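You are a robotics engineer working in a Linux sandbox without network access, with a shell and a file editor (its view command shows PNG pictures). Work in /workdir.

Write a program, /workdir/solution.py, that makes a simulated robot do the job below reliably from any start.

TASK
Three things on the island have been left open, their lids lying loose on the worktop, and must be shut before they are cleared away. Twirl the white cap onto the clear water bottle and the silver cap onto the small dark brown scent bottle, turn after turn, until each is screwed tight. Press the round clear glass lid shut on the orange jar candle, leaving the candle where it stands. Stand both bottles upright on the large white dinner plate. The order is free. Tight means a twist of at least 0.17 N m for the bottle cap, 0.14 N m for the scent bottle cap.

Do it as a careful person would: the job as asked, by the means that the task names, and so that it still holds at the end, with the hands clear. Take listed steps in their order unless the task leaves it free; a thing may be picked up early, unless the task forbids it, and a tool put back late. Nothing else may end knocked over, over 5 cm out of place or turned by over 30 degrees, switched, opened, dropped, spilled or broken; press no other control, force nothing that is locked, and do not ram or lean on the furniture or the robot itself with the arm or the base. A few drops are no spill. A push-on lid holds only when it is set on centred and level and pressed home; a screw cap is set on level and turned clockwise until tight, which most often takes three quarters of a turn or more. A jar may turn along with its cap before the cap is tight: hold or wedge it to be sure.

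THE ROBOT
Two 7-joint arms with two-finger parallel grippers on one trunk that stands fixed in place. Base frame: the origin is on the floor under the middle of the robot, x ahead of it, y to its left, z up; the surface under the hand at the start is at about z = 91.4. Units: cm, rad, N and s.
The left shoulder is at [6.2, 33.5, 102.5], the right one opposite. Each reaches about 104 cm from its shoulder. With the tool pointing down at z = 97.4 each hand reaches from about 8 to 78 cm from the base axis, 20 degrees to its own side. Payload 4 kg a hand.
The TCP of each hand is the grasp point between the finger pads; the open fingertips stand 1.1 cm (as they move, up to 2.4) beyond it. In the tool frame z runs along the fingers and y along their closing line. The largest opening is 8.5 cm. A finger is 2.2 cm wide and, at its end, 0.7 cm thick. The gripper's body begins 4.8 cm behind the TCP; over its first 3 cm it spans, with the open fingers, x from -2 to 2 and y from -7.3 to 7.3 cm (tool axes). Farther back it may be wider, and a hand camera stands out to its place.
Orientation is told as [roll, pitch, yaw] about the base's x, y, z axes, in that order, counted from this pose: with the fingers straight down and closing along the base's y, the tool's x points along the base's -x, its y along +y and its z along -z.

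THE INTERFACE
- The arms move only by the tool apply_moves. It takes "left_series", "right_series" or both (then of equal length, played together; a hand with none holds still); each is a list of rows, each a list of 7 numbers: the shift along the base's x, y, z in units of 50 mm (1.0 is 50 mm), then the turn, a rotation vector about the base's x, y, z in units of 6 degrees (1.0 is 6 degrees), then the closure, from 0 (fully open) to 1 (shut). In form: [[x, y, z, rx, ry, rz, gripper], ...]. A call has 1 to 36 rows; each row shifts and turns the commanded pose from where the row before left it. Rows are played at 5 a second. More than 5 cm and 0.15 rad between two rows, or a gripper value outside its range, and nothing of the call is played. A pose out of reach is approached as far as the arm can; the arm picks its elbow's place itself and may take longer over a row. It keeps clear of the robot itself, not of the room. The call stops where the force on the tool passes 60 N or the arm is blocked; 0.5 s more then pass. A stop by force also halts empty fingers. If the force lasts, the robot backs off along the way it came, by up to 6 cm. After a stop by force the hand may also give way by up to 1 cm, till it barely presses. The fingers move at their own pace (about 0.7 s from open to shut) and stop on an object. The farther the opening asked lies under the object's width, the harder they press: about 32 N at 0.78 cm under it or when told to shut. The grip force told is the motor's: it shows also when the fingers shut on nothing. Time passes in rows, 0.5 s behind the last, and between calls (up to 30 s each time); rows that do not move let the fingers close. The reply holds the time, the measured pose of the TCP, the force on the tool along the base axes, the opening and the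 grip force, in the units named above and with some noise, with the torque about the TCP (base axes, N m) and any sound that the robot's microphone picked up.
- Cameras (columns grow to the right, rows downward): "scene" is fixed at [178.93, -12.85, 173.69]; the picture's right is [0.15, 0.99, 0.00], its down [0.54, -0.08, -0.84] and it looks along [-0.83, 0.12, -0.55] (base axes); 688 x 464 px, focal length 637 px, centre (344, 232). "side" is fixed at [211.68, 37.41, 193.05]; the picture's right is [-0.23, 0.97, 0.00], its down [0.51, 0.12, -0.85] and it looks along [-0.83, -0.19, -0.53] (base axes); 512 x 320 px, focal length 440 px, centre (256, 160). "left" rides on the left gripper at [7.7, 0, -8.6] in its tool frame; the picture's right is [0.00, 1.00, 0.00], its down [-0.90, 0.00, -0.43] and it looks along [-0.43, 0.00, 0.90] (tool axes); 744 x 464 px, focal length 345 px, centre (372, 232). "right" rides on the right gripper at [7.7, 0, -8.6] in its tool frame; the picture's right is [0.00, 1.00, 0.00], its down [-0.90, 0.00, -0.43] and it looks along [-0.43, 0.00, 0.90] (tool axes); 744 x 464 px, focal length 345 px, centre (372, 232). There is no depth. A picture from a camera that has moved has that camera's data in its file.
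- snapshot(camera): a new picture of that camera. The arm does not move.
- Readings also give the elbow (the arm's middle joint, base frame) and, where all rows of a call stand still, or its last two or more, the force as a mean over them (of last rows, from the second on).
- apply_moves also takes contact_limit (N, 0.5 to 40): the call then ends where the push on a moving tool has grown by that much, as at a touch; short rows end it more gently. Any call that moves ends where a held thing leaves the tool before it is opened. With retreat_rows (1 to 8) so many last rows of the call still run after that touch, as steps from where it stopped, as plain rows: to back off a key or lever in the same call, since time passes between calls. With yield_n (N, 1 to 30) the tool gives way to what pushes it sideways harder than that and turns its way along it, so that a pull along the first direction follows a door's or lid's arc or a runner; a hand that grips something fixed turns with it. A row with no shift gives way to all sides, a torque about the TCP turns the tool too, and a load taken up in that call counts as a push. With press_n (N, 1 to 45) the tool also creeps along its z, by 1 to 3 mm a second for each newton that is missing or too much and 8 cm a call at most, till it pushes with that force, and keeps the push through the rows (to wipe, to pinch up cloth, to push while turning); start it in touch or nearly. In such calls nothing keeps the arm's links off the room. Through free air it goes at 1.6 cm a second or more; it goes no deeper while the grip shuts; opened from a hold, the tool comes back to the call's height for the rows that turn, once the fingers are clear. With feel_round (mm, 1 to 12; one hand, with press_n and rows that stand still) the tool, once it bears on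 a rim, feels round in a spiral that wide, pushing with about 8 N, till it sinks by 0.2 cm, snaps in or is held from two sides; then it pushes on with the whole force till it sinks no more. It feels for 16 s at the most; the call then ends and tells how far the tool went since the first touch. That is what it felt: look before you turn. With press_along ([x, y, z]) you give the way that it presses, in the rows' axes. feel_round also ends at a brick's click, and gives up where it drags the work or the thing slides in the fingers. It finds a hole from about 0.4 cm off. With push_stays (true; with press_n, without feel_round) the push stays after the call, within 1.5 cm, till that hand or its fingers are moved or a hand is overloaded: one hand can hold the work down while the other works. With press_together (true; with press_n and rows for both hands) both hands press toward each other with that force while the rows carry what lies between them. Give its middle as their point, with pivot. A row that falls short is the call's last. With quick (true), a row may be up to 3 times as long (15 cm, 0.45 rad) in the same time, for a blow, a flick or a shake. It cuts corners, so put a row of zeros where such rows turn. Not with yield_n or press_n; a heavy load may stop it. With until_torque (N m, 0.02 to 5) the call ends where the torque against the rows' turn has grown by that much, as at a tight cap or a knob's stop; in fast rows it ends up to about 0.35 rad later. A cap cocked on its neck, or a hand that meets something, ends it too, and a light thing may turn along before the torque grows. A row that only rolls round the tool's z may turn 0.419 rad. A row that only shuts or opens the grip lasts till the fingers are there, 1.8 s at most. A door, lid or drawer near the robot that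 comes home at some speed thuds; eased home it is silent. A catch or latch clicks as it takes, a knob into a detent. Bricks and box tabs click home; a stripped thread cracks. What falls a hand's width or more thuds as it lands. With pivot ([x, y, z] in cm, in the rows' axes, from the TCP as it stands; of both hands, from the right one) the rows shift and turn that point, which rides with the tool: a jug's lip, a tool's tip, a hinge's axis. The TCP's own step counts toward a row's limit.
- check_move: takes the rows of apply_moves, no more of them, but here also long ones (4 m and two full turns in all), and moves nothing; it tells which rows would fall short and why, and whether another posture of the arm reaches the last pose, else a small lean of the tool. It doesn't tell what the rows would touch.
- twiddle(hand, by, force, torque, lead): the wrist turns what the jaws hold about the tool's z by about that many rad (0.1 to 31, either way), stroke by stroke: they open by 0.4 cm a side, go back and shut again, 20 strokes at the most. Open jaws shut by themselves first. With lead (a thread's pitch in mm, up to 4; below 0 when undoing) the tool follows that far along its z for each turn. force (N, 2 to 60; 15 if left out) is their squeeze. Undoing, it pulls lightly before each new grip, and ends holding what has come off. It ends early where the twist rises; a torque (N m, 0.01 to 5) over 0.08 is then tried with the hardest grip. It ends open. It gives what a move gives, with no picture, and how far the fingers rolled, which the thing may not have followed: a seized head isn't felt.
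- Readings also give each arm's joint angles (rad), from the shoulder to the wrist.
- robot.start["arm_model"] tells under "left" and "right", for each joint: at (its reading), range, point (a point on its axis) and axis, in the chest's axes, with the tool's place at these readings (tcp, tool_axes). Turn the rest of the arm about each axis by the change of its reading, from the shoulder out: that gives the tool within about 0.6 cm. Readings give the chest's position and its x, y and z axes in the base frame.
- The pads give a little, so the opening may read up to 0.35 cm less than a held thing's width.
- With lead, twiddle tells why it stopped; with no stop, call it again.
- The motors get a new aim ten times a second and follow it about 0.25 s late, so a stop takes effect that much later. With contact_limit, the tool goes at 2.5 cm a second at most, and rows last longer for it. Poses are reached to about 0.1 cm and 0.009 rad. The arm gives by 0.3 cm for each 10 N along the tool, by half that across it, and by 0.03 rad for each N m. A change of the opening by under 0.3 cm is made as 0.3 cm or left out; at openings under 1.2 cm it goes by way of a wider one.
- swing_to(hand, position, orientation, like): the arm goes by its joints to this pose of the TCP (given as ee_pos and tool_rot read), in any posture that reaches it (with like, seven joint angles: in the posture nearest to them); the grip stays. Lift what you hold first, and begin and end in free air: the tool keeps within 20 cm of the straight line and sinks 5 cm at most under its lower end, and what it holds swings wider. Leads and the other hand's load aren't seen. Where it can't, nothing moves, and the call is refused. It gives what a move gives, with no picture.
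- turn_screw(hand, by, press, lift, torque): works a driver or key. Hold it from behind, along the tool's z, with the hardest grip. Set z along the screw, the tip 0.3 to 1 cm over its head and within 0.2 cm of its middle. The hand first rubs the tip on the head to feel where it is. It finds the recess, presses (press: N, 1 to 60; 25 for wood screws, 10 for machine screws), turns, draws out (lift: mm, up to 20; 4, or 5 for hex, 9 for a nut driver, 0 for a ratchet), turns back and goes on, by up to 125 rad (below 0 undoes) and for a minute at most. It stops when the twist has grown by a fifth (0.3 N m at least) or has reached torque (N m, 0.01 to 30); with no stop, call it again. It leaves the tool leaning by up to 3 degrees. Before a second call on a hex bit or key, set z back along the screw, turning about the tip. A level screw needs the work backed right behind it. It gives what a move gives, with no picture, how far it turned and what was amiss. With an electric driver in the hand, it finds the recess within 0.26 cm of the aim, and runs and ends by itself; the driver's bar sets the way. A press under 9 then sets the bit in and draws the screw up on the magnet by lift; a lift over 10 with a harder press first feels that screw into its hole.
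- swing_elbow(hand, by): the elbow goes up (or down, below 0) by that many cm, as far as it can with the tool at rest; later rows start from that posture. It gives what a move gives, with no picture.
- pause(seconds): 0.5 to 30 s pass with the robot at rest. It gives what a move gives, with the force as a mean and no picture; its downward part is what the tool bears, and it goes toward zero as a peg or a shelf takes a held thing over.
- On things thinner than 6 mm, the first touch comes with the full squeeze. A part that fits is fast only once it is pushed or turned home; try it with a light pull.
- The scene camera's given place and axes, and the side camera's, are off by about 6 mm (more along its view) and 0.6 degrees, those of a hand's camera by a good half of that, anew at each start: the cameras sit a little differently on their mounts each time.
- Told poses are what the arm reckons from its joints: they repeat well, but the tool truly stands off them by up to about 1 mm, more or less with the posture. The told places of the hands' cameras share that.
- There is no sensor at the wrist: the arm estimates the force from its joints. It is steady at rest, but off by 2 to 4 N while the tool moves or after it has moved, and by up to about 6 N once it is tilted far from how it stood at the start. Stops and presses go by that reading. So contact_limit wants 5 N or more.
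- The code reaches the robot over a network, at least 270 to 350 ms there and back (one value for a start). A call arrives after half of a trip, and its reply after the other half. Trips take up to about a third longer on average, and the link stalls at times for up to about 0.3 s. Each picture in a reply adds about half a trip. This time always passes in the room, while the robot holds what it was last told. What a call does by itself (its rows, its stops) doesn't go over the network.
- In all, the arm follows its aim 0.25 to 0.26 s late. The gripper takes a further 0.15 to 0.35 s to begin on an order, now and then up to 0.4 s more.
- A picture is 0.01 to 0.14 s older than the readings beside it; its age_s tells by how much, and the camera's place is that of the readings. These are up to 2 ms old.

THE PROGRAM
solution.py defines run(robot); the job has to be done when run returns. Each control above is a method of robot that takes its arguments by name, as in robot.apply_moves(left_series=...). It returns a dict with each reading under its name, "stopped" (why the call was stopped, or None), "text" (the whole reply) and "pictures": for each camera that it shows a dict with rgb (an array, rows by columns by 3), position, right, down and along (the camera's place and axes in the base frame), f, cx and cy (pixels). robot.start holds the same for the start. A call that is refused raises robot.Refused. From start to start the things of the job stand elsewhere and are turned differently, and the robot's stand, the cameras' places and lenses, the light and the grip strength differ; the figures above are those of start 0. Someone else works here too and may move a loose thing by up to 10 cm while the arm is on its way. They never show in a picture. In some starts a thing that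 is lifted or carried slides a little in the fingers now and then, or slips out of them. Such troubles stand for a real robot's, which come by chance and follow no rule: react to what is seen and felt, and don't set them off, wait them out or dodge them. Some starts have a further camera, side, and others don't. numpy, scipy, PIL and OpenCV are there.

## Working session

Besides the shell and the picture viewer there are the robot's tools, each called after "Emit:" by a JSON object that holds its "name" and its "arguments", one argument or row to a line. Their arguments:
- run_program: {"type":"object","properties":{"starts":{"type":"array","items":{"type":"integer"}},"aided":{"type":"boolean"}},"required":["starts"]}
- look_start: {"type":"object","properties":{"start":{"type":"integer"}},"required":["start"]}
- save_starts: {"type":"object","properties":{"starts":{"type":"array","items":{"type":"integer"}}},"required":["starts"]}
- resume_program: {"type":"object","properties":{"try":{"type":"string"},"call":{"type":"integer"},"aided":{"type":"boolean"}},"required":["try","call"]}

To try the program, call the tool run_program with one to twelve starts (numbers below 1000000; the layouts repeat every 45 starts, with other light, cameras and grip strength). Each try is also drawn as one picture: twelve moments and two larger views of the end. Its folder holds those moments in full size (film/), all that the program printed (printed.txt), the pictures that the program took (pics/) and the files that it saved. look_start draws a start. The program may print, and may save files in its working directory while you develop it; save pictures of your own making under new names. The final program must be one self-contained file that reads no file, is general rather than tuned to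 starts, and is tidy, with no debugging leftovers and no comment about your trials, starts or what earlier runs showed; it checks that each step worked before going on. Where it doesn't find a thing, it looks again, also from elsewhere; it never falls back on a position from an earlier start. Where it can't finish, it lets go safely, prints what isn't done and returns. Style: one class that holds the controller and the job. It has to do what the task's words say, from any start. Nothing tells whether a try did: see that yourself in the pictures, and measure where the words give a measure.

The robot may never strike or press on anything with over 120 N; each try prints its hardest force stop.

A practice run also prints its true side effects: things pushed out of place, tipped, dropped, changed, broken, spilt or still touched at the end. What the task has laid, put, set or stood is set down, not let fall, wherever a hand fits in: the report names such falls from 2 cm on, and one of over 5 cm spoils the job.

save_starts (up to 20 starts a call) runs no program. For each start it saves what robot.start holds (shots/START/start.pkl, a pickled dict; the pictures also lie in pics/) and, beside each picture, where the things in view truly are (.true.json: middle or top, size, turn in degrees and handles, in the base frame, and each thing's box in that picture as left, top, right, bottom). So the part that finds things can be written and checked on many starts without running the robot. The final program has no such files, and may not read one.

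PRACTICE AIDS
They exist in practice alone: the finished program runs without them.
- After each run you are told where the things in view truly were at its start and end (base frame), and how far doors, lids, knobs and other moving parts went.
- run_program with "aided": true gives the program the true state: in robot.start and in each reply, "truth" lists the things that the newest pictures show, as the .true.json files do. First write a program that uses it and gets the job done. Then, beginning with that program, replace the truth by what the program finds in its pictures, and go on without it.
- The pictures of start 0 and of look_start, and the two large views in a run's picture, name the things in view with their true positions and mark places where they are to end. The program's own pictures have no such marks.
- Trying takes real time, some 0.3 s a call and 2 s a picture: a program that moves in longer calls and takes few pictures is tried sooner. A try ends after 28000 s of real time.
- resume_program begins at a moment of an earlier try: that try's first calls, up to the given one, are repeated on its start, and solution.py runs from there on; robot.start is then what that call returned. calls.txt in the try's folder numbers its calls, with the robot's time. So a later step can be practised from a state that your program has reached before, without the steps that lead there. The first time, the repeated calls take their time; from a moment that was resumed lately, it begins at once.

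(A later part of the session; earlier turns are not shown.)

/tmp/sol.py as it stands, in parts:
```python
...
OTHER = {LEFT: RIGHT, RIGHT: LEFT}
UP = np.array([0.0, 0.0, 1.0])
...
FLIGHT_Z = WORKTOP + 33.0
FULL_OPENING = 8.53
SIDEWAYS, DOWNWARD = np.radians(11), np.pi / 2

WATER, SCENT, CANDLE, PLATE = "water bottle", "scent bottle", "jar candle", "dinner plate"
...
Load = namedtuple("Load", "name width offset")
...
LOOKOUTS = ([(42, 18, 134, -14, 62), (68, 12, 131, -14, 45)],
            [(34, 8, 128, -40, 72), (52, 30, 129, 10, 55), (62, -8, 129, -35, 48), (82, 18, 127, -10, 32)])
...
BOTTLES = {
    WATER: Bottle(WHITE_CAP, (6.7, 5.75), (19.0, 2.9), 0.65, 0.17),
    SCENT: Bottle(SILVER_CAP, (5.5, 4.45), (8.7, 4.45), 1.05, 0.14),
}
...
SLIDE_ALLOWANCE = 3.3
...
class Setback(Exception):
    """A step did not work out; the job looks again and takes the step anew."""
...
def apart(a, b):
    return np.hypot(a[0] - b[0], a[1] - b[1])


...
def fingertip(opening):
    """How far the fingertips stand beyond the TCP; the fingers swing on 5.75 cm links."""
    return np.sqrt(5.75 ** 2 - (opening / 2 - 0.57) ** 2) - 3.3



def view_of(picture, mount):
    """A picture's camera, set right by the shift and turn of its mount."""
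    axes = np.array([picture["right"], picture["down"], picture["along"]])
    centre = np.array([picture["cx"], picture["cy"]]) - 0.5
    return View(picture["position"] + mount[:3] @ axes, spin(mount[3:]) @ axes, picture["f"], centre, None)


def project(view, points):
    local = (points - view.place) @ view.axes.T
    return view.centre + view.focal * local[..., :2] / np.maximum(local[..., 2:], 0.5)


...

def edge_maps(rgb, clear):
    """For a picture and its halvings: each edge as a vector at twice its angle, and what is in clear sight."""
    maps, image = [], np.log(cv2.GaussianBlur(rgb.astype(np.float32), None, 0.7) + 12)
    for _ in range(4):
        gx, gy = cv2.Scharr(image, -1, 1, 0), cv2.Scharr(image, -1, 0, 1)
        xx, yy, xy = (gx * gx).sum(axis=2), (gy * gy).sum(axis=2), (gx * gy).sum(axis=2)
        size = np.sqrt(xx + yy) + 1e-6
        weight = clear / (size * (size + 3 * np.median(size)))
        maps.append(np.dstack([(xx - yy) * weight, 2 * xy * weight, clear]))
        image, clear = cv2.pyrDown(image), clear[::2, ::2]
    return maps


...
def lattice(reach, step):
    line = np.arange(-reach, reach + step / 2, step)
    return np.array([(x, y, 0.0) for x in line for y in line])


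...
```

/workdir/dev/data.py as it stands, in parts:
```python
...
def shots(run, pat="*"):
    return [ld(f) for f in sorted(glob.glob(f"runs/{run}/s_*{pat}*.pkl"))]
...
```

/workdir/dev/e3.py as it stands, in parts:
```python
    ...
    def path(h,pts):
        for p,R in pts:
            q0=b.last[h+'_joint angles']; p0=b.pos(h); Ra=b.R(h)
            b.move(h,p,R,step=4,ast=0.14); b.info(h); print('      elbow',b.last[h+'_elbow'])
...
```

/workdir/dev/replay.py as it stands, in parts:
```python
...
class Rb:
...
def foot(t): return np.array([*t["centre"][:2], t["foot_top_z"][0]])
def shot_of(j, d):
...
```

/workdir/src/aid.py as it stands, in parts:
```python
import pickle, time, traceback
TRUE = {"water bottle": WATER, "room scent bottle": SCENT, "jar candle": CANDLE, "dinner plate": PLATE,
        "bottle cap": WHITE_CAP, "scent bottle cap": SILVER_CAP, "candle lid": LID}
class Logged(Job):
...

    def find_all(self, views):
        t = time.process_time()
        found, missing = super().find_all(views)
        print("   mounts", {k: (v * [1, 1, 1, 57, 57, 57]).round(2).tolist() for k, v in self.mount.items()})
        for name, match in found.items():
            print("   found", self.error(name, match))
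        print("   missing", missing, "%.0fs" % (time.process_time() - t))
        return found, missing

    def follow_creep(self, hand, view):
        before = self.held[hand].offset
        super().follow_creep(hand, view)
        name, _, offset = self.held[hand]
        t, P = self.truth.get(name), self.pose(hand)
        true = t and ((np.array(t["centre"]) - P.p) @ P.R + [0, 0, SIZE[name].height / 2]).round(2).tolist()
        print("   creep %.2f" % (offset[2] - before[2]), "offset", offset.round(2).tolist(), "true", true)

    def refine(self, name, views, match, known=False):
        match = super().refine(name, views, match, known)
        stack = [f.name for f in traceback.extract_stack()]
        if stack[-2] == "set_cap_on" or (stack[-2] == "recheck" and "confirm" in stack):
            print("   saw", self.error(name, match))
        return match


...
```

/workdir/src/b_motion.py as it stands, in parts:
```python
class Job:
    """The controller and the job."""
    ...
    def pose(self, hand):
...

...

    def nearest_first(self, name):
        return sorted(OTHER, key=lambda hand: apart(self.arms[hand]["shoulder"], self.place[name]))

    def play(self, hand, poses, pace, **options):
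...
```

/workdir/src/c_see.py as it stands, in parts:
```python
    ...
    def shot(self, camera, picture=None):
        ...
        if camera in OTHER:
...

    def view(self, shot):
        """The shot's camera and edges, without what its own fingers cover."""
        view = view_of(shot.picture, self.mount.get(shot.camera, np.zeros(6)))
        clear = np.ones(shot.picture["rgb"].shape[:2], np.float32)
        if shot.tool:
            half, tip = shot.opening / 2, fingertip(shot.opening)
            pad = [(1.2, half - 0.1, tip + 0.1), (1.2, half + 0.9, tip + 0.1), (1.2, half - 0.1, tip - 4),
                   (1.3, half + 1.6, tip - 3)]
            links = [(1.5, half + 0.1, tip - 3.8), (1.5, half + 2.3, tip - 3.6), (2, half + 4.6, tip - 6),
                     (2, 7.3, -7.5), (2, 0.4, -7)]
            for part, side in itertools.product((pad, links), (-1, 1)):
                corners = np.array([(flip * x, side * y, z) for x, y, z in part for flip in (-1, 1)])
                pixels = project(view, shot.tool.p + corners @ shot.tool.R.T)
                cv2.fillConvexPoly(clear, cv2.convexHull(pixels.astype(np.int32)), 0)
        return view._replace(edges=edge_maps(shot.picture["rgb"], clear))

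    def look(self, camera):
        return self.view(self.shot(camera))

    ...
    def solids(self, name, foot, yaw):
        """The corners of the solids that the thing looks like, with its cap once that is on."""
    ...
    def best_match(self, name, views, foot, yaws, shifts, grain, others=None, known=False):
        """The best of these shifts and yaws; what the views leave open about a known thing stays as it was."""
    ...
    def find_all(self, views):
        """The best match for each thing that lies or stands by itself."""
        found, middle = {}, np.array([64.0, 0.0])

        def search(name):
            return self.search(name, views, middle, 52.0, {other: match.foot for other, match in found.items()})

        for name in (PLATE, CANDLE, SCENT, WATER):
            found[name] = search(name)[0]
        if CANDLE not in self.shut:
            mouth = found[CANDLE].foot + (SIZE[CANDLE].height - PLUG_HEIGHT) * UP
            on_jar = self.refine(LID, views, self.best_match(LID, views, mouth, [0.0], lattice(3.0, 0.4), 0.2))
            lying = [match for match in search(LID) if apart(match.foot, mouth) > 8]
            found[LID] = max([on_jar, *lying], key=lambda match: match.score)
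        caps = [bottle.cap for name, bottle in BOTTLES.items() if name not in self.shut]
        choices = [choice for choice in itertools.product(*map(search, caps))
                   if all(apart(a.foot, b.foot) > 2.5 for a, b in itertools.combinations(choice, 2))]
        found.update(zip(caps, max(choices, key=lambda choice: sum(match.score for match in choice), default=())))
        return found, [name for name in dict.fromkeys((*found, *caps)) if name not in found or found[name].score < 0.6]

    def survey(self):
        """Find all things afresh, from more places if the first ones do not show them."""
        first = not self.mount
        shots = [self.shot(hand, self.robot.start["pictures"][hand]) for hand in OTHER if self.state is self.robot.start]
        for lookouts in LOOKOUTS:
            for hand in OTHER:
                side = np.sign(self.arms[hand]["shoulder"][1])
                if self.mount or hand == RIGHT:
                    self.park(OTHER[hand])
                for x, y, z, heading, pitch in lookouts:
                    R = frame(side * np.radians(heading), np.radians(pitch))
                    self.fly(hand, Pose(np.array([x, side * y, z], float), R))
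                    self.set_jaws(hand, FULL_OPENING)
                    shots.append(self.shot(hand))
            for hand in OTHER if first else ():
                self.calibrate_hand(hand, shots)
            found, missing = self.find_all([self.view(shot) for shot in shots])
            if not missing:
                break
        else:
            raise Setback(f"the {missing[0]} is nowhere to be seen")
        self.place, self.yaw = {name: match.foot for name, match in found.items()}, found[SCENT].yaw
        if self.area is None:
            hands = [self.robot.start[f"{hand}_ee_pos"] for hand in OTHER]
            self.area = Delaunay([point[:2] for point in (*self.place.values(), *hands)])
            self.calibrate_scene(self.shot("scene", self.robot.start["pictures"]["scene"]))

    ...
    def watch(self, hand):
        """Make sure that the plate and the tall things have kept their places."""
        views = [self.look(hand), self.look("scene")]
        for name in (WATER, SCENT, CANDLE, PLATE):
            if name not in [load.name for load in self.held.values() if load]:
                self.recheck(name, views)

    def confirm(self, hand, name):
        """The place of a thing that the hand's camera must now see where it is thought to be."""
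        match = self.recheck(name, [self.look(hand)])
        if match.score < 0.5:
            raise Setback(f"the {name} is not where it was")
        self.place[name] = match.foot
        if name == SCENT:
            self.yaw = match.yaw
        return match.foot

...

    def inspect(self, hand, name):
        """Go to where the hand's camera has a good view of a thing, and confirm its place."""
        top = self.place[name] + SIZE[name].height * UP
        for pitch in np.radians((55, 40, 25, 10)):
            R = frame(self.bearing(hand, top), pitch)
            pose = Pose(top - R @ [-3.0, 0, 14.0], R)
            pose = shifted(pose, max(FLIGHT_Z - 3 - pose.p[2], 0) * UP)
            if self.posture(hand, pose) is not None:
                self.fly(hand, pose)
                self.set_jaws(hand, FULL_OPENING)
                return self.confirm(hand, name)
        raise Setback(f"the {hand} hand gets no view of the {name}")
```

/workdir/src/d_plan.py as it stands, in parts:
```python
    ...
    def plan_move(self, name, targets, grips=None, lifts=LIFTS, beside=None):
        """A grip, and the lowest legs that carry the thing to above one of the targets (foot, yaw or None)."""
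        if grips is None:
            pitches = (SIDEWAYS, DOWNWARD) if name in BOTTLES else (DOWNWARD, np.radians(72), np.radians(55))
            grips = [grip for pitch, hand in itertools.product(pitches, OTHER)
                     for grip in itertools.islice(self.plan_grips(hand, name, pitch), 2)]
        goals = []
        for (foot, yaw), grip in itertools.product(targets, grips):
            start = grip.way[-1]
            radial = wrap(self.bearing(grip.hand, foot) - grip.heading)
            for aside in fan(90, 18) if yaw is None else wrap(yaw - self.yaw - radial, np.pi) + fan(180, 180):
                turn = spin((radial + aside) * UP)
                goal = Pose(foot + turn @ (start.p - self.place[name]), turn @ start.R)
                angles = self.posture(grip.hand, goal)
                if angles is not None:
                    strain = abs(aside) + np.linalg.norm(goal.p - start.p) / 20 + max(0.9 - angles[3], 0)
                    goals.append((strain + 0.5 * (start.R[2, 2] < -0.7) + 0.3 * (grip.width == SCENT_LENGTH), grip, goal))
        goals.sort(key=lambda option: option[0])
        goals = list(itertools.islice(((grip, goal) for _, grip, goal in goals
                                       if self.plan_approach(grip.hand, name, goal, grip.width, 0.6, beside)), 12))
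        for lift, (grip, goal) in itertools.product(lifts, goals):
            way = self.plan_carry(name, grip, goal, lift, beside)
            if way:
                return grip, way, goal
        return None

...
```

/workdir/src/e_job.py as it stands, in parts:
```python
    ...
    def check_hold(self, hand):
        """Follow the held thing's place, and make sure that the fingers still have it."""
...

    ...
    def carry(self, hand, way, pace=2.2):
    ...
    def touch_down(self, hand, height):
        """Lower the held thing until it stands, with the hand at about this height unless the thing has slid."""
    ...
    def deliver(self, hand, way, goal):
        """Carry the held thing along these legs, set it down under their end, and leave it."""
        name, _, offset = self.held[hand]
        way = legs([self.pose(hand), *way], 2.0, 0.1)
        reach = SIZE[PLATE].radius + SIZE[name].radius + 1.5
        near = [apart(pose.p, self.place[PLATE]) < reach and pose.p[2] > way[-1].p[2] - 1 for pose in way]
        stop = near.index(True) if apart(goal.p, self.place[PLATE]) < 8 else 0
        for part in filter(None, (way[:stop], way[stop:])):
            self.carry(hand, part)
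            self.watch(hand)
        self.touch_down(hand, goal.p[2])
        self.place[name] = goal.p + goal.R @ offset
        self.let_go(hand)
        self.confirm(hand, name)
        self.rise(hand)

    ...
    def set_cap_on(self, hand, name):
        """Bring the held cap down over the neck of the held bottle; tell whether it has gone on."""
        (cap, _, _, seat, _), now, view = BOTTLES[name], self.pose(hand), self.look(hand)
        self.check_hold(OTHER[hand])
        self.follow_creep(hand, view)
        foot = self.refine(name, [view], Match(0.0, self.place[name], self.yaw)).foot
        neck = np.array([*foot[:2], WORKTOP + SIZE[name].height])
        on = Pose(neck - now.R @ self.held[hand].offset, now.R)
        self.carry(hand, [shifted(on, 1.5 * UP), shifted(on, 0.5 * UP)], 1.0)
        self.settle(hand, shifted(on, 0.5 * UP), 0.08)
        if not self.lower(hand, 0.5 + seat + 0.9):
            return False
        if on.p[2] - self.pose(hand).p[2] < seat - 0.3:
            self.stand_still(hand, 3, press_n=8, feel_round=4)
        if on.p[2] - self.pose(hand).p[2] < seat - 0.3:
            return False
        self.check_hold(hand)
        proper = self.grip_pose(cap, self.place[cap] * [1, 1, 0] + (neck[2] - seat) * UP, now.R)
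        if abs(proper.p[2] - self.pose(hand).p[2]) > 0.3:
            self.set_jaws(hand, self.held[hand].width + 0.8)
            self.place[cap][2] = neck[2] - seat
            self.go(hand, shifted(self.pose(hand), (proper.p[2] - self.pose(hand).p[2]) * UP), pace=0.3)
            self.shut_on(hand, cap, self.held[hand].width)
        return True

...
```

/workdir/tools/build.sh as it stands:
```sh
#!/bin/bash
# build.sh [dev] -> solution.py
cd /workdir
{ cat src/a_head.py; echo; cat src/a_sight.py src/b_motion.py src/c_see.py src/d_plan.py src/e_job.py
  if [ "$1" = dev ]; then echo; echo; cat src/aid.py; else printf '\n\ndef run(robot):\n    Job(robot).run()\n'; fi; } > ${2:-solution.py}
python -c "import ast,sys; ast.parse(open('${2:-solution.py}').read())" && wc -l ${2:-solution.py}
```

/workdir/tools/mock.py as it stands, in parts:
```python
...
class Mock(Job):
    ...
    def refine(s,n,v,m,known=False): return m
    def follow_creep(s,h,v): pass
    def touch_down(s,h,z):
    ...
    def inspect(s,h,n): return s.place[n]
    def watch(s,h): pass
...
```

View /workdir/view/a.png

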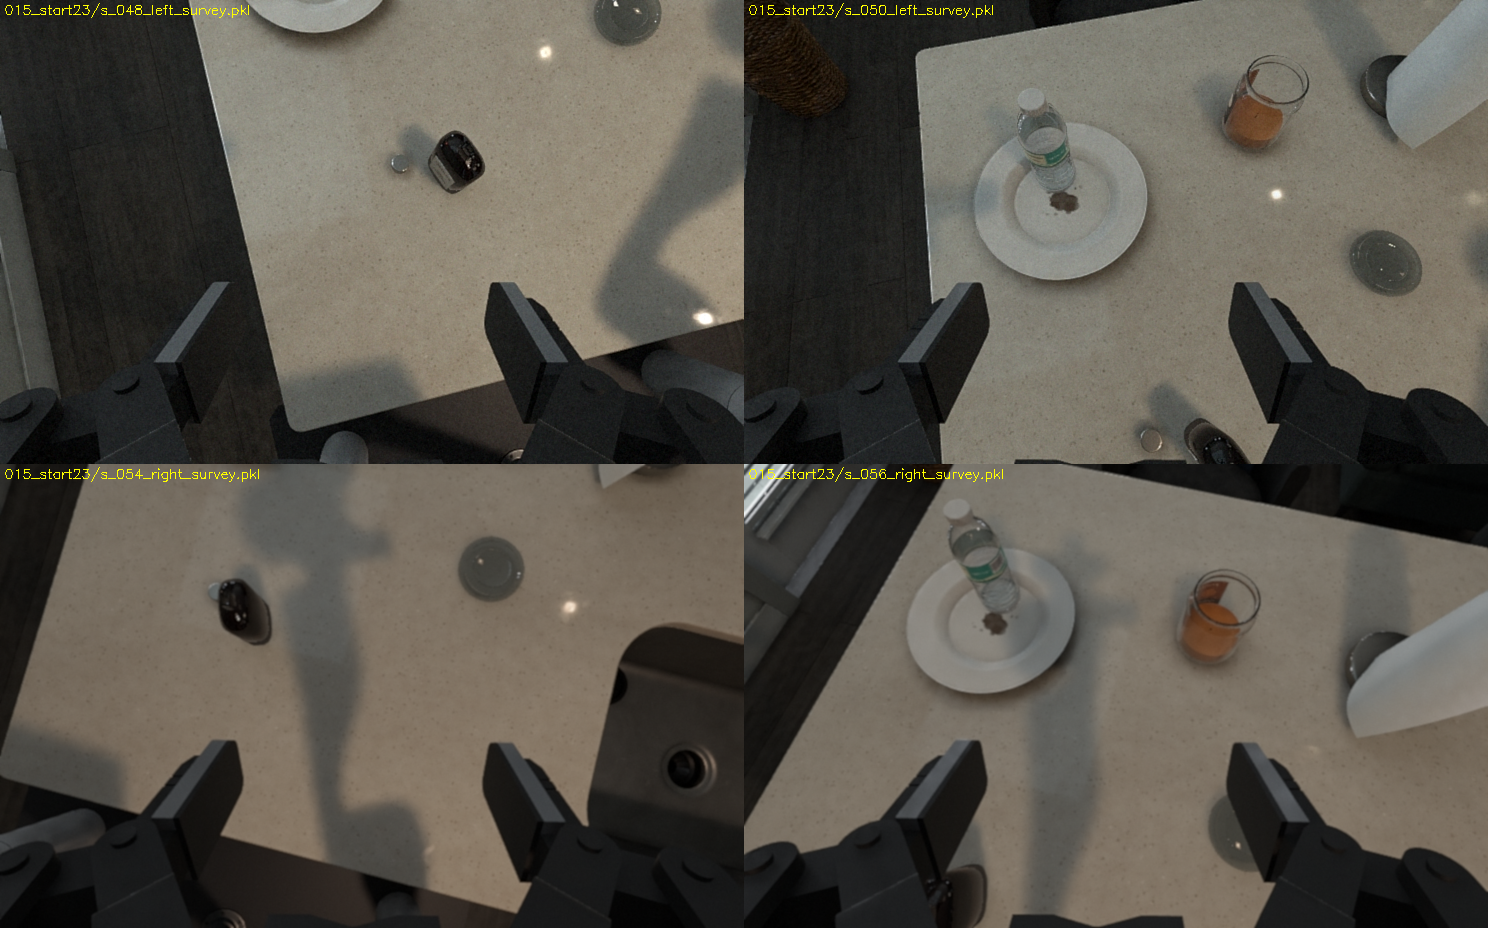

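```bash
cd /workdir; python - <<'EOF'
def sub(path, old, new):
    s = open(path).read()
    assert s.count(old) == 1, (path, s.count(old), old)
    open(path, "w").write(s.replace(old, new))

sub("src/a_sight.py", '''def edge_maps(rgb, clear):
    """For a picture and its halvings: each edge as a vector at twice its angle, and what is in clear sight."""
''', '''def edge_maps(rgb):
    """For a picture and its halvings: each edge as a vector at twice its angle, and a 1 for what is in sight."""
''')
sub("src/a_sight.py", '''        weight = clear / (size * (size + 3 * np.median(size)))
        maps.append(np.dstack([(xx - yy) * weight, 2 * xy * weight, clear]))
        image, clear = cv2.pyrDown(image), clear[::2, ::2]
    return maps
''', '''        weight = 1 / (size * (size + 3 * np.median(size)))
        maps.append(np.dstack([(xx - yy) * weight, 2 * xy * weight, np.ones_like(weight)]))
        image = cv2.pyrDown(image)
    return maps


def masked(view, solids):
    """The view without what these convex solids hide."""
    maps = [edges.copy() for edges in view.edges]
    for solid, (halvings, edges) in itertools.product(solids, enumerate(maps)):
        corners = cv2.convexHull((project(view, solid) / 2 ** halvings).round().astype(np.int32))
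        cv2.fillConvexPoly(edges, corners, (0, 0, 0))
    return view._replace(edges=maps)
''')
s = open("src/c_see.py").read()
a, b = s.index("        view = view_of(shot.picture, self.mount.get"), s.index("    def look(self")
s = s[:a] + '''        view = view_of(shot.picture, self.mount.get(shot.camera, np.zeros(6)))
        fingers = []
        if shot.tool:
            half, tip = shot.opening / 2, fingertip(shot.opening)
            pad = [(1.2, half - 0.1, tip + 0.1), (1.2, half + 0.9, tip + 0.1), (1.2, half - 0.1, tip - 4),
                   (1.3, half + 1.6, tip - 3)]
            links = [(1.5, half + 0.1, tip - 3.8), (1.5, half + 2.3, tip - 3.6), (2, half + 4.6, tip - 6),
                     (2, 7.3, -7.5), (2, 0.4, -7)]
            for part, side in itertools.product((pad, links), (-1, 1)):
                corners = np.array([(flip * x, side * y, z) for x, y, z in part for flip in (-1, 1)])
                fingers.append(shot.tool.p + corners @ shot.tool.R.T)
        return masked(view._replace(edges=edge_maps(shot.picture["rgb"])), fingers)

''' + s[b:]
open("src/c_see.py", "w").write(s)
sub("src/c_see.py", '''        caps = [bottle.cap for name, bottle in BOTTLES.items() if name not in self.shut]
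''', '''        tall = [self.solids(name, found[name].foot, found[name].yaw)[0] for name in (CANDLE, *BOTTLES)]
        views = [masked(view, tall) for view in views]
        caps = [bottle.cap for name, bottle in BOTTLES.items() if name not in self.shut]
''')
sub("src/c_see.py", "        if match.score < 0.5:\n", "        if match.score < 0.42:\n")
sub("src/d_plan.py", '''            start = grip.way[-1]
            radial =''', '''            if self.reach(grip.hand, foot) > max(EASY_REACH, self.reach(OTHER[grip.hand], foot)):
                continue
            start = grip.way[-1]
            radial =''')
sub("src/b_motion.py", '''    def nearest_first(self, name):
        return sorted(OTHER, key=lambda hand: apart(self.arms[hand]["shoulder"], self.place[name]))
''', '''    def reach(self, hand, point):
        return apart(point, self.arms[hand]["shoulder"])

    def nearest_first(self, name):
        return sorted(OTHER, key=lambda hand: self.reach(hand, self.place[name]))
''')
sub("src/a_head.py", '''FULL_OPENING = 8.53
''', '''FULL_OPENING = 8.53
EASY_REACH = 96.0
''')
EOF
tools/build.sh "" /tmp/sol.py; cat dev/data.py
cat > dev/slide.py <<'EOF'
import sys; sys.path.insert(0, "dev")
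from replay import *
import glob
for run in sorted(glob.glob("runs/01[45]_start*")):
    run = run.split("/")[1]
    D = shots(run); j = Job(Rb(start(run)))
    for d, e in zip(D, D[1:]):
        h = d["camera"]
        if d["tag"] != "watch" or h not in OTHER or not d["held"][h] or d["held"][h][0] not in BOTTLES: continue
        n, w, off = d["held"][h]
        T = {**d["truth"], **e["truth"]}
        if n not in T: continue
        j.mount, j.shut, j.yaw, j.place = d["mount"], d["shut"], d["yaw"], d["place"]
        v = j.view(shot_of(j, d)); vs = j.view(shot_of(j, e)); P = j.pose(h)
        f = P.p + P.R @ off; true = T[n]["foot_top_z"][0] - f[2]
        sh = np.array([(x, y, z) for x in (-.3, 0, .3) for y in (-.3, 0, .3) for z in np.arange(-7, 1.01, .1)])
        out = []
        for V in ([v], [vs], [v, vs]):
            m = j.best_match(n, V, f, [j.yaw], sh, 0.1)
            out.append("s=%.2f %+.1f%s" % (m.score, m.foot[2] - f[2] - true, " !!" if abs(m.foot[2] - f[2] - true) > .6 else "   "))
        print(run, n[:5], "top " if P.R[2, 2] < -.7 else "side", "true %.1f" % true, *out)
EOF
python dev/slide.py
```

```text
1308 /tmp/sol.py
import sys, glob, pickle, cv2, numpy as np
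def pic(p):
    p = dict(p); p["rgb"] = cv2.imdecode(p["rgb"], 1); return p
def ld(f):
    d = pickle.load(open(f, "rb")); d["pic"] = pic(d["pic"]); d["file"] = f; return d
def start(run):
    s = pickle.load(open(f"runs/{run}/start_state.pkl", "rb"))
    s["pictures"] = {c: pic(p) for c, p in pickle.load(open(f"runs/{run}/start_pics.pkl", "rb")).items()}
    return s
def shots(run, pat="*"):
    return [ld(f) for f in sorted(glob.glob(f"runs/{run}/s_*{pat}*.pkl"))]
RUNS = sorted(p.split("/")[1] for p in glob.glob("runs/*/start_pics.pkl"))
014_start2 water side true -0.1 s=0.88 -0.5    s=0.97 -0.1    s=0.93 -0.2   
014_start2 water side true -0.1 s=1.06 -0.4    s=0.81 +0.0    s=0.93 -0.1   
014_start2 scent top  true 0.0 s=1.02 +0.3    s=0.72 -0.4    s=0.94 -0.4   
014_start2 scent side true -0.0 s=0.69 -0.1    s=1.09 -0.3    s=0.99 -0.1   
014_start2 scent side true 0.1 s=0.72 -0.1    s=1.18 -0.3    s=1.06 -0.1   
014_start3 water side true 0.0 s=0.75 -0.3    s=0.97 +0.3    s=0.94 -0.1   
014_start3 water side true 0.0 s=1.07 -0.1    s=1.16 -0.0    s=1.28 -0.1   
014_start3 water side true -0.1 s=0.96 -0.1    s=1.18 +0.4    s=1.18 -0.0   
014_start3 scent side true -0.0 s=0.86 -0.1    s=0.89 -0.7 !! s=0.89 -0.1   
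014_start3 scent side true 0.1 s=0.70 -0.0    s=0.94 -0.2    s=0.92 -0.0   
014_start3 scent side true 0.2 s=0.62 -0.2    s=1.00 -0.4    s=0.85 -0.2   
014_start4 water side true -0.0 s=0.64 -0.1    s=0.97 -0.4    s=0.79 -0.1   
014_start4 water side true -0.1 s=0.58 +0.2    s=1.54 -0.1    s=1.26 +0.0   
014_start4 scent side true -0.0 s=0.70 -0.1    s=0.92 -0.4    s=0.85 +0.0   
014_start4 scent side true 0.0 s=0.59 -0.0    s=0.93 +0.5    s=0.82 +0.1   
014_start5 water side true -0.0 s=0.94 -0.2    s=1.03 -0.2    s=1.01 -0.2   
014_start5 water side true -0.0 s=0.91 -0.2    s=1.11 +0.3    s=1.07 +0.1   
014_start5 scent top  true 0.0 s=0.93 +0.3    s=0.58 +0.8 !! s=0.78 +0.3   
014_start5 scent side true 0.1 s=0.64 -0.0    s=0.63 -0.0    s=0.72 -0.0   
014_start5 scent side true 0.2 s=0.53 -0.1    s=0.64 -0.5    s=0.59 -0.1   
014_start7 water side true -0.0 s=0.85 -0.4    s=1.22 -0.2    s=1.12 -0.2   
014_start7 water side true -0.0 s=0.76 -0.5    s=1.16 -0.2    s=1.01 -0.3   
014_start7 scent top  true -2.7 s=1.04 -0.2    s=0.95 -0.5    s=1.08 -0.2   
014_start7 scent side true -0.0 s=0.48 -0.3    s=0.86 -0.2    s=0.70 -0.1   
014_start7 scent side true 0.0 s=0.63 -0.0    s=0.88 -0.2    s=0.84 -0.0   
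014_start8 scent top  true -0.1 s=0.75 -0.1    s=0.61 -0.1    s=0.76 -0.1   
014_start8 scent side true 0.1 s=0.63 -0.1    s=0.98 -0.2    s=0.83 -0.0   
014_start8 scent side true -0.2 s=0.79 -0.1    s=1.13 +0.0    s=0.87 -0.1   
014_start8 water side true 0.0 s=0.38 +0.3    s=0.55 +0.1    s=0.52 +0.1   
015_start11 scent side true -0.1 s=0.77 +0.1    s=0.81 -0.1    s=0.79 -0.0   
015_start11 scent side true 0.0 s=0.65 +0.1    s=1.19 -0.0    s=1.05 +0.1   
015_start11 scent side true 0.0 s=0.71 -0.0    s=1.19 +0.1    s=0.94 +0.1   
015_start11 water top  true -0.1 s=1.11 +0.1    s=1.06 +0.2    s=1.19 -0.0   
015_start11 water side true 0.1 s=0.88 -0.5    s=1.03 -0.1    s=1.00 -0.1   
015_start11 water side true 0.1 s=0.94 -0.3    s=1.11 +0.0    s=0.96 +0.1   
015_start12 water side true -0.2 s=0.57 +0.3    s=0.85 -0.0    s=0.70 +0.2   
015_start12 water side true 0.2 s=0.76 -0.4    s=1.19 -0.4    s=1.08 -0.3   
015_start12 water side true -0.1 s=0.88 -0.1    s=0.84 -0.3    s=0.98 -0.1   
015_start12 scent side true -0.0 s=0.62 -0.2    s=0.74 -0.1    s=0.66 -0.5   
015_start12 scent side true -0.0 s=0.61 +0.1    s=0.54 -0.4    s=0.52 -0.4   
015_start13 water side true 0.0 s=0.93 -0.2    s=0.82 -0.0    s=0.89 -0.2   
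015_start13 water side true -0.2 s=0.64 -0.0    s=1.15 -0.2    s=0.96 -0.2   
015_start13 water side true -0.2 s=0.81 +0.0    s=1.26 -0.6    s=1.05 +0.0   
015_start13 scent top  true -0.1 s=1.15 -0.0    s=0.66 -1.0 !! s=0.84 -0.0   
015_start13 scent side true 0.1 s=0.70 +0.1    s=1.17 +0.4    s=1.03 +0.1   
015_start13 scent side true 0.1 s=0.68 -0.1    s=1.08 +0.6 !! s=0.97 -0.1   
015_start15 water side true 0.0 s=0.83 -0.2    s=0.95 +0.4    s=1.00 -0.2   
015_start15 water side true -0.1 s=0.88 -0.2    s=1.42 +0.4    s=1.22 -0.1   
015_start15 scent side true -0.1 s=0.94 -0.1    s=0.75 +0.7 !! s=0.87 -0.1   
015_start15 scent side true 0.1 s=0.82 -0.2    s=1.23 +0.6 !! s=1.10 -0.1   
015_start15 scent side true 0.0 s=0.66 +0.1    s=0.97 +0.5    s=0.76 -0.0   
015_start16 water side true -0.1 s=0.72 -0.0    s=0.99 +0.2    s=0.99 -0.0   
015_start16 water side true -0.0 s=0.65 +0.0    s=0.91 +0.6 !! s=0.86 +0.0   
015_start16 scent side true -0.0 s=0.83 -0.1    s=0.88 +0.6 !! s=0.95 -0.1   
015_start16 scent side true 0.1 s=0.79 -0.1    s=1.34 +0.3    s=1.15 -0.1   
015_start17 water side true -0.0 s=0.87 -0.3    s=1.28 -0.2    s=1.21 -0.2   
015_start17 water side true -0.1 s=0.90 -0.2    s=1.07 -0.0    s=1.09 -0.1   
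015_start17 scent top  true -3.0 s=0.97 +0.1    s=0.82 +0.1    s=0.93 -0.2   
015_start17 scent side true -0.4 s=0.56 +0.1    s=1.08 +0.4    s=0.91 +0.1   
015_start17 scent side true -0.2 s=0.50 +0.0    s=1.08 +0.8 !! s=0.88 +0.1   
015_start19 water side true -0.0 s=0.92 -0.3    s=0.76 +0.4    s=0.72 +0.2   
015_start19 water side true -0.5 s=0.47 +0.6    s=0.77 +0.1    s=0.69 +0.2   
015_start19 water side true -0.6 s=0.46 -2.4 !! s=0.77 -0.2    s=0.61 -0.1   
015_start19 scent side true 0.0 s=0.66 -0.1    s=0.95 +0.4    s=0.84 -0.0   
015_start19 scent side true 0.1 s=0.63 +0.1    s=0.81 -0.1    s=0.75 +0.1   
015_start19 scent side true 0.1 s=0.45 -0.0    s=1.00 -0.3    s=0.84 +0.1   
015_start21 water side true 0.0 s=0.68 -0.1    s=0.62 -0.7 !! s=0.67 -0.1   
015_start21 water side true -0.1 s=0.77 -0.1    s=1.19 -0.0    s=1.01 -0.1   
015_start21 water side true 0.1 s=0.65 -0.5    s=0.77 +0.1    s=0.70 -0.2   
015_start21 scent side true -0.1 s=0.74 -0.0    s=0.71 +0.5    s=0.68 +0.4   
015_start21 scent side true 0.0 s=0.57 +0.1    s=0.56 +0.5    s=0.53 +0.2   
015_start21 scent side true -0.0 s=0.85 +0.1    s=1.00 -0.2    s=1.02 +0.1   
015_start21 scent side true 0.0 s=0.68 +0.1    s=0.82 +0.2    s=0.73 -0.0   
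015_start23 water side true 0.0 s=0.71 -0.2    s=1.15 -0.0    s=1.06 -0.2   
015_start23 water side true -0.0 s=0.60 -0.1    s=1.15 -0.5    s=0.96 -0.2   
015_start23 scent side true 0.0 s=0.94 -0.0    s=0.63 -0.5    s=0.83 -0.0   
015_start23 scent side true 0.0 s=0.87 -0.1    s=0.87 -0.1    s=0.92 -0.0   
015_start23 scent side true 0.0 s=0.57 +0.1    s=1.00 +0.3    s=0.85 +0.1   
015_start23 scent side true 0.1 s=0.46 -0.1    s=1.06 -0.4    s=0.81 -0.1   
015_start24 water side true -0.1 s=0.85 -0.1    s=1.12 +0.2    s=1.16 -0.1   
015_start24 water side true -0.1 s=0.75 -0.2    s=1.11 -0.1    s=1.08 -0.1   
015_start24 scent side true -0.1 s=0.90 -0.0    s=0.61 -0.1    s=0.83 -0.1   
015_start24 scent side true 0.2 s=0.61 -0.1    s=0.88 -0.5    s=0.80 -0.1   
015_start24 scent side true 0.1 s=0.60 +0.0    s=1.05 -0.4    s=0.88 +0.0   
015_start25 water side true 0.0 s=0.79 -0.3    s=1.02 +0.1    s=0.89 -0.2   
015_start25 water side true -0.0 s=0.92 -0.3    s=1.00 +0.2    s=0.86 -0.3   
015_start25 scent top  true -0.0 s=0.86 -0.2    s=0.70 +0.6 !! s=0.83 +0.0   
015_start25 scent side true 0.0 s=0.70 -0.1    s=0.73 -0.1    s=0.68 +0.1   
015_start25 scent side true 0.1 s=0.80 -0.0    s=0.97 +0.4    s=0.79 -0.0   
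015_start8 scent top  true 0.0 s=0.78 +0.1    s=0.54 -0.1    s=0.66 -0.0   
015_start8 scent side true -0.2 s=0.62 +0.1    s=0.78 -0.4    s=0.64 -0.0   
015_start8 scent side true -0.7 s=0.62 -0.1    s=0.92 +0.0    s=0.77 +0.0   
015_start8 water side true -0.0 s=0.68 -0.4    s=0.60 -0.2    s=0.64 -0.3   
015_start8 water side true -0.1 s=0.54 +0.1    s=0.92 -0.8 !! s=0.78 -0.1   
015_start8 water side true -0.1 s=0.51 +0.1    s=0.91 -0.4    s=0.76 -0.8 !!
```

```bash
cd /workdir; python - <<'EOF'
def sub(path, old, new):
    s = open(path).read()
    assert s.count(old) == 1, (path, s.count(old), old)
    open(path, "w").write(s.replace(old, new))
s = open("src/c_see.py").read()
a, b = s.index("    def follow_creep("), s.index("    def inspect(self")
s = s[:a] + '''    def follow_slide(self, hand, views):
        """Measure how far the held bottle or cap has slid down in the fingers, and allow for that from now on."""
        name, width, offset = self.held[hand]
        now = self.pose(hand)
        play, drops = (0.3, np.arange(-1.0, 7.0, 0.1)) if name in BOTTLES else (0.1, np.arange(-1.6, 1.0, 0.04))
        shifts = np.vstack([lattice(play, play) - drop * UP for drop in drops])
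        match = self.best_match(name, views, self.place[name], [self.yaw], shifts, play / 3)
        slide = self.place[name][2] - match.foot[2] if match.score > 0.5 else 0.0
        self.held[hand] = Load(name, width, offset - slide * UP @ now.R)
        self.check_hold(hand)
        return slide

''' + s[b:]
open("src/c_see.py", "w").write(s)
sub("src/c_see.py", '''        """Make sure that the plate and the tall things have kept their places."""
        views = [self.look(hand), self.look("scene")]
        for name in (WATER, SCENT, CANDLE, PLATE):
''', '''        """Make sure that the plate and the tall things have kept their places, on the worktop or in this hand."""
        views = [self.look(hand), self.look("scene")]
        if self.held[hand] and self.held[hand].name in BOTTLES:
            self.follow_slide(hand, views)
        for name in (WATER, SCENT, CANDLE, PLATE):
''')
sub("src/e_job.py", "self.follow_creep(hand, view)", "self.follow_slide(hand, [view])")
sub("src/e_job.py", '''        for part in filter(None, (way[:stop], way[stop:])):
            self.carry(hand, part)
            self.watch(hand)
        self.touch_down(hand, goal.p[2])
''', '''        for part in filter(None, (way[:stop], way[stop:])):
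            if np.linalg.norm(self.held[hand].offset - offset) > SLIDE_ALLOWANCE - 1.3:
                raise Setback(f"the {name} has slid too far down in the fingers")
            self.carry(hand, part)
            self.watch(hand)
        self.touch_down(hand, goal.p[2] + (goal.R @ (offset - self.held[hand].offset))[2])
''')
s = open("src/aid.py").read()
a, b = s.index("    def follow_creep("), s.index("    def refine(self")
s = s[:a] + '''    def follow_slide(self, hand, views):
        slide = super().follow_slide(hand, views)
        name, _, offset = self.held[hand]
        t = self.truth.get(name)
        print("   slide %s %.2f" % (name, slide), "err", t and (self.place[name] - [*t["centre"][:2], t["foot_top_z"][0]]).round(2).tolist())
        return slide

''' + s[b:]
s = s.replace("import pickle, time, traceback\n", '''import builtins, pickle, time, traceback
LOG = open("log.txt", "w")


def print(*words):
    builtins.print(*words, file=LOG, flush=True)
    if not str(words[0]).startswith(" "):
        builtins.print(str(words[0])[:130])


''')
open("src/aid.py", "w").write(s)
EOF
sed -i 's/def follow_creep(s,h,v): pass/def follow_slide(s,h,v): pass/' tools/mock.py
OMP_NUM_THREADS=1 tools/mockall.sh | grep -c "lid"; grep "FAIL\|NOTDONE\|LIMIT\|TIMEOUT" /tmp/m1.txt /tmp/m2.txt; grep "^21 \|^24 \|^13 " /tmp/m?.txt
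tools/build.sh "" /tmp/sol.py
cat > dev/surveys.py <<'EOF'
# all first surveys, offline
import sys; sys.path.insert(0, "dev")
from replay import *
for run in sys.argv[1:]:
    D = [d for d in shots(run, "survey")]; j = Job(Rb(start(run)))
    for k in range(0, len(D) - 3, 4):
        sv = D[k:k + 4]; j.mount = D[-1]["mount"]; j.shut = sv[0]["shut"]; T = {}
        if len(j.shut) == 3: continue
        for d in sv: T.update(d["truth"])
        S = [j.shot(h, j.robot.start["pictures"][h]) for h in OTHER if k == 0] + [shot_of(j, d) for d in sv]
        found, missing = j.find_all([j.view(s) for s in S]); j.state = j.robot.start
        print(run, k, missing, " ".join("%s %.2f%s" % (n[:6], m.score, "" if n in T and np.linalg.norm(m.foot - foot(T[n])) < .5 else "!!") for n, m in found.items()), flush=True)
EOF
OMP_NUM_THREADS=1 python dev/surveys.py 015_start23 015_start8 015_start13 > /tmp/a.txt & OMP_NUM_THREADS=1 python dev/surveys.py 015_start17 015_start21 015_start25 015_start12 > /tmp/b.txt; wait; cat /tmp/a.txt /tmp/b.txt
```

```text
45
/tmp/m1.txt:13 2.8s sw12 l:wa(60,w6) dip118 >(55,-20)h2 l:wa(12,w6) dip113 c >(103,11)h11 r:sc(-26,w4,top) >(51,-8)h2 l:sc(-19,w7) c >(95,13)h7 lid
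/tmp/m1.txt:21 7.6s sw13 l:wa(0,w6) dip117 >(50,-9)h2 l:wa(0,w6) c >(97,24)h7 r:sc(16,w7) >(54,3)h2 r:sc(-14,w7) c l:sc(-35,w4) >(89,25)h7 lid
/tmp/m2.txt:24 4.0s sw13 l:wa(-72,w6) c >(95,21)h17 l:sc(-23,w4) >(58,11)h2 r:sc(-8,w7) c l:sc(-35,w4) >(87,22)h7 lid
1315 /tmp/sol.py
015_start23 0 [] dinner 1.10 jar ca 0.90 scent  1.14 water  1.25 glass  1.00 white  1.14 silver 0.82
015_start23 4 [] dinner 0.99 jar ca 0.94 scent  1.09 water  1.14 glass  0.99 silver 0.75
015_start23 8 [] dinner 0.96 jar ca 0.96 scent  0.93 water  1.13 glass  0.99 silver 0.73
015_start8 0 [] dinner 1.29 jar ca 1.21 scent  1.19 water  1.14 glass  1.25 white  1.29 silver 1.28
015_start8 4 [] dinner 1.09 jar ca 1.22 scent  1.11 water  1.31 glass  1.18
015_start13 0 [] dinner 1.06 jar ca 1.02 scent  1.13 water  1.24 glass  1.02!! white  1.27!! silver 0.95
015_start17 0 [] dinner 1.08 jar ca 1.22 scent  1.12 water  1.17 glass  1.13 white  0.99 silver 1.23
015_start17 4 [] dinner 0.91 jar ca 1.20 scent  1.34 water  1.09 glass  1.02
015_start21 0 [] dinner 1.11 jar ca 0.98 scent  1.20 water  1.21 glass  1.23 white  1.26 silver 0.96
015_start21 4 [] dinner 0.94 jar ca 1.01 scent  1.23 water  1.28 glass  1.07
015_start25 0 [] dinner 1.16 jar ca 1.12 scent  0.95 water  1.22 glass  1.08 white  1.13 silver 1.13
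015_start12 0 [] dinner 1.22 jar ca 1.24 scent  1.11 water  1.24 glass  1.30 white  1.19 silver 1.21
```

```bash
cd /workdir; grep "found" runs/015_start13/printed.txt | head -8; python - <<'EOF'
def sub(path, old, new):
    s = open(path).read()
    assert s.count(old) == 1, (path, s.count(old), old)
    open(path, "w").write(s.replace(old, new))
sub("src/c_see.py", '''    def find_all(self, views):
        """The best match for each thing that lies or stands by itself."""
''', '''    def find_all(self, views, least):
        """The best match for each thing that lies or stands by itself, and those that score under least."""
''')
sub("src/c_see.py", "found[name].score < 0.6]", "found[name].score < least]")
sub("src/c_see.py", "        for lookouts in LOOKOUTS:\n", "        for lookouts, least in zip(LOOKOUTS, (0.7, 0.6)):\n")
sub("src/c_see.py", "for shot in shots])\n            if not missing", "for shot in shots], least)\n            if not missing")
sub("src/aid.py", "def find_all(self, views):", "def find_all(self, views, least):")
sub("src/aid.py", "super().find_all(views)", "super().find_all(views, least)")
EOF
sed -i 's/j.find_all(\[j.view(s) for s in S\])/j.find_all([j.view(s) for s in S], 0.7)/' dev/*.py
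cat > tools/sum.sh <<'EOF'
#!/bin/bash
# sum.sh NNN : anomalies of a batch
for d in /workdir/runs/$1_start*; do echo "== $(basename $d) $(tail -1 $d/log.txt | cut -c1-100) | rolled $(grep -o 'fingers rolled: [-0-9.]*' $d/log.txt | cut -d' ' -f3 | tr '\n' ' ') feel $(grep -c feel_round $d/log.txt) surveys $(grep -c '   missing' $d/log.txt)"
grep -n "Setback\|left the tool\|SLID\|TILTED\|REFUSED\|blocked\|thud\|press_n': 5\|missing \['\|crack" $d/log.txt | sed 's/ q=\[[^]]*\]//; s/; the commanded pose.*//; s/ F=\[[^]]*\]//' | cut -c1-190 | head -${2:-8}; done
EOF
chmod +x tools/sum.sh; tools/build.sh dev
```

```text
   found dinner plate [99.7, 12.8, 91.4] s=1.06 err=[0.1, 0.0, 0.0]
   found jar candle [79.0, -26.3, 91.4] s=1.02 err=[0.0, 0.0, 0.0]
   found scent bottle [57.6, -5.5, 91.4] s=1.12 err=[0.0, 0.15, 0.0] yaw err -2
   found water bottle [58.1, -15.4, 91.4] s=1.24 err=[0.0, 0.1, 0.0]
   found glass lid [70.0, -40.0, 91.4] s=1.03
   found white cap [60.2, -40.0, 91.4] s=1.27
   found silver cap [60.2, 0.1, 91.4] s=0.94 err=[0.05, 0.1, 0.0]
   found dinner plate [99.6, 12.8, 91.4] s=0.99 err=[0.05, 0.0, 0.0]
1407 solution.py
```

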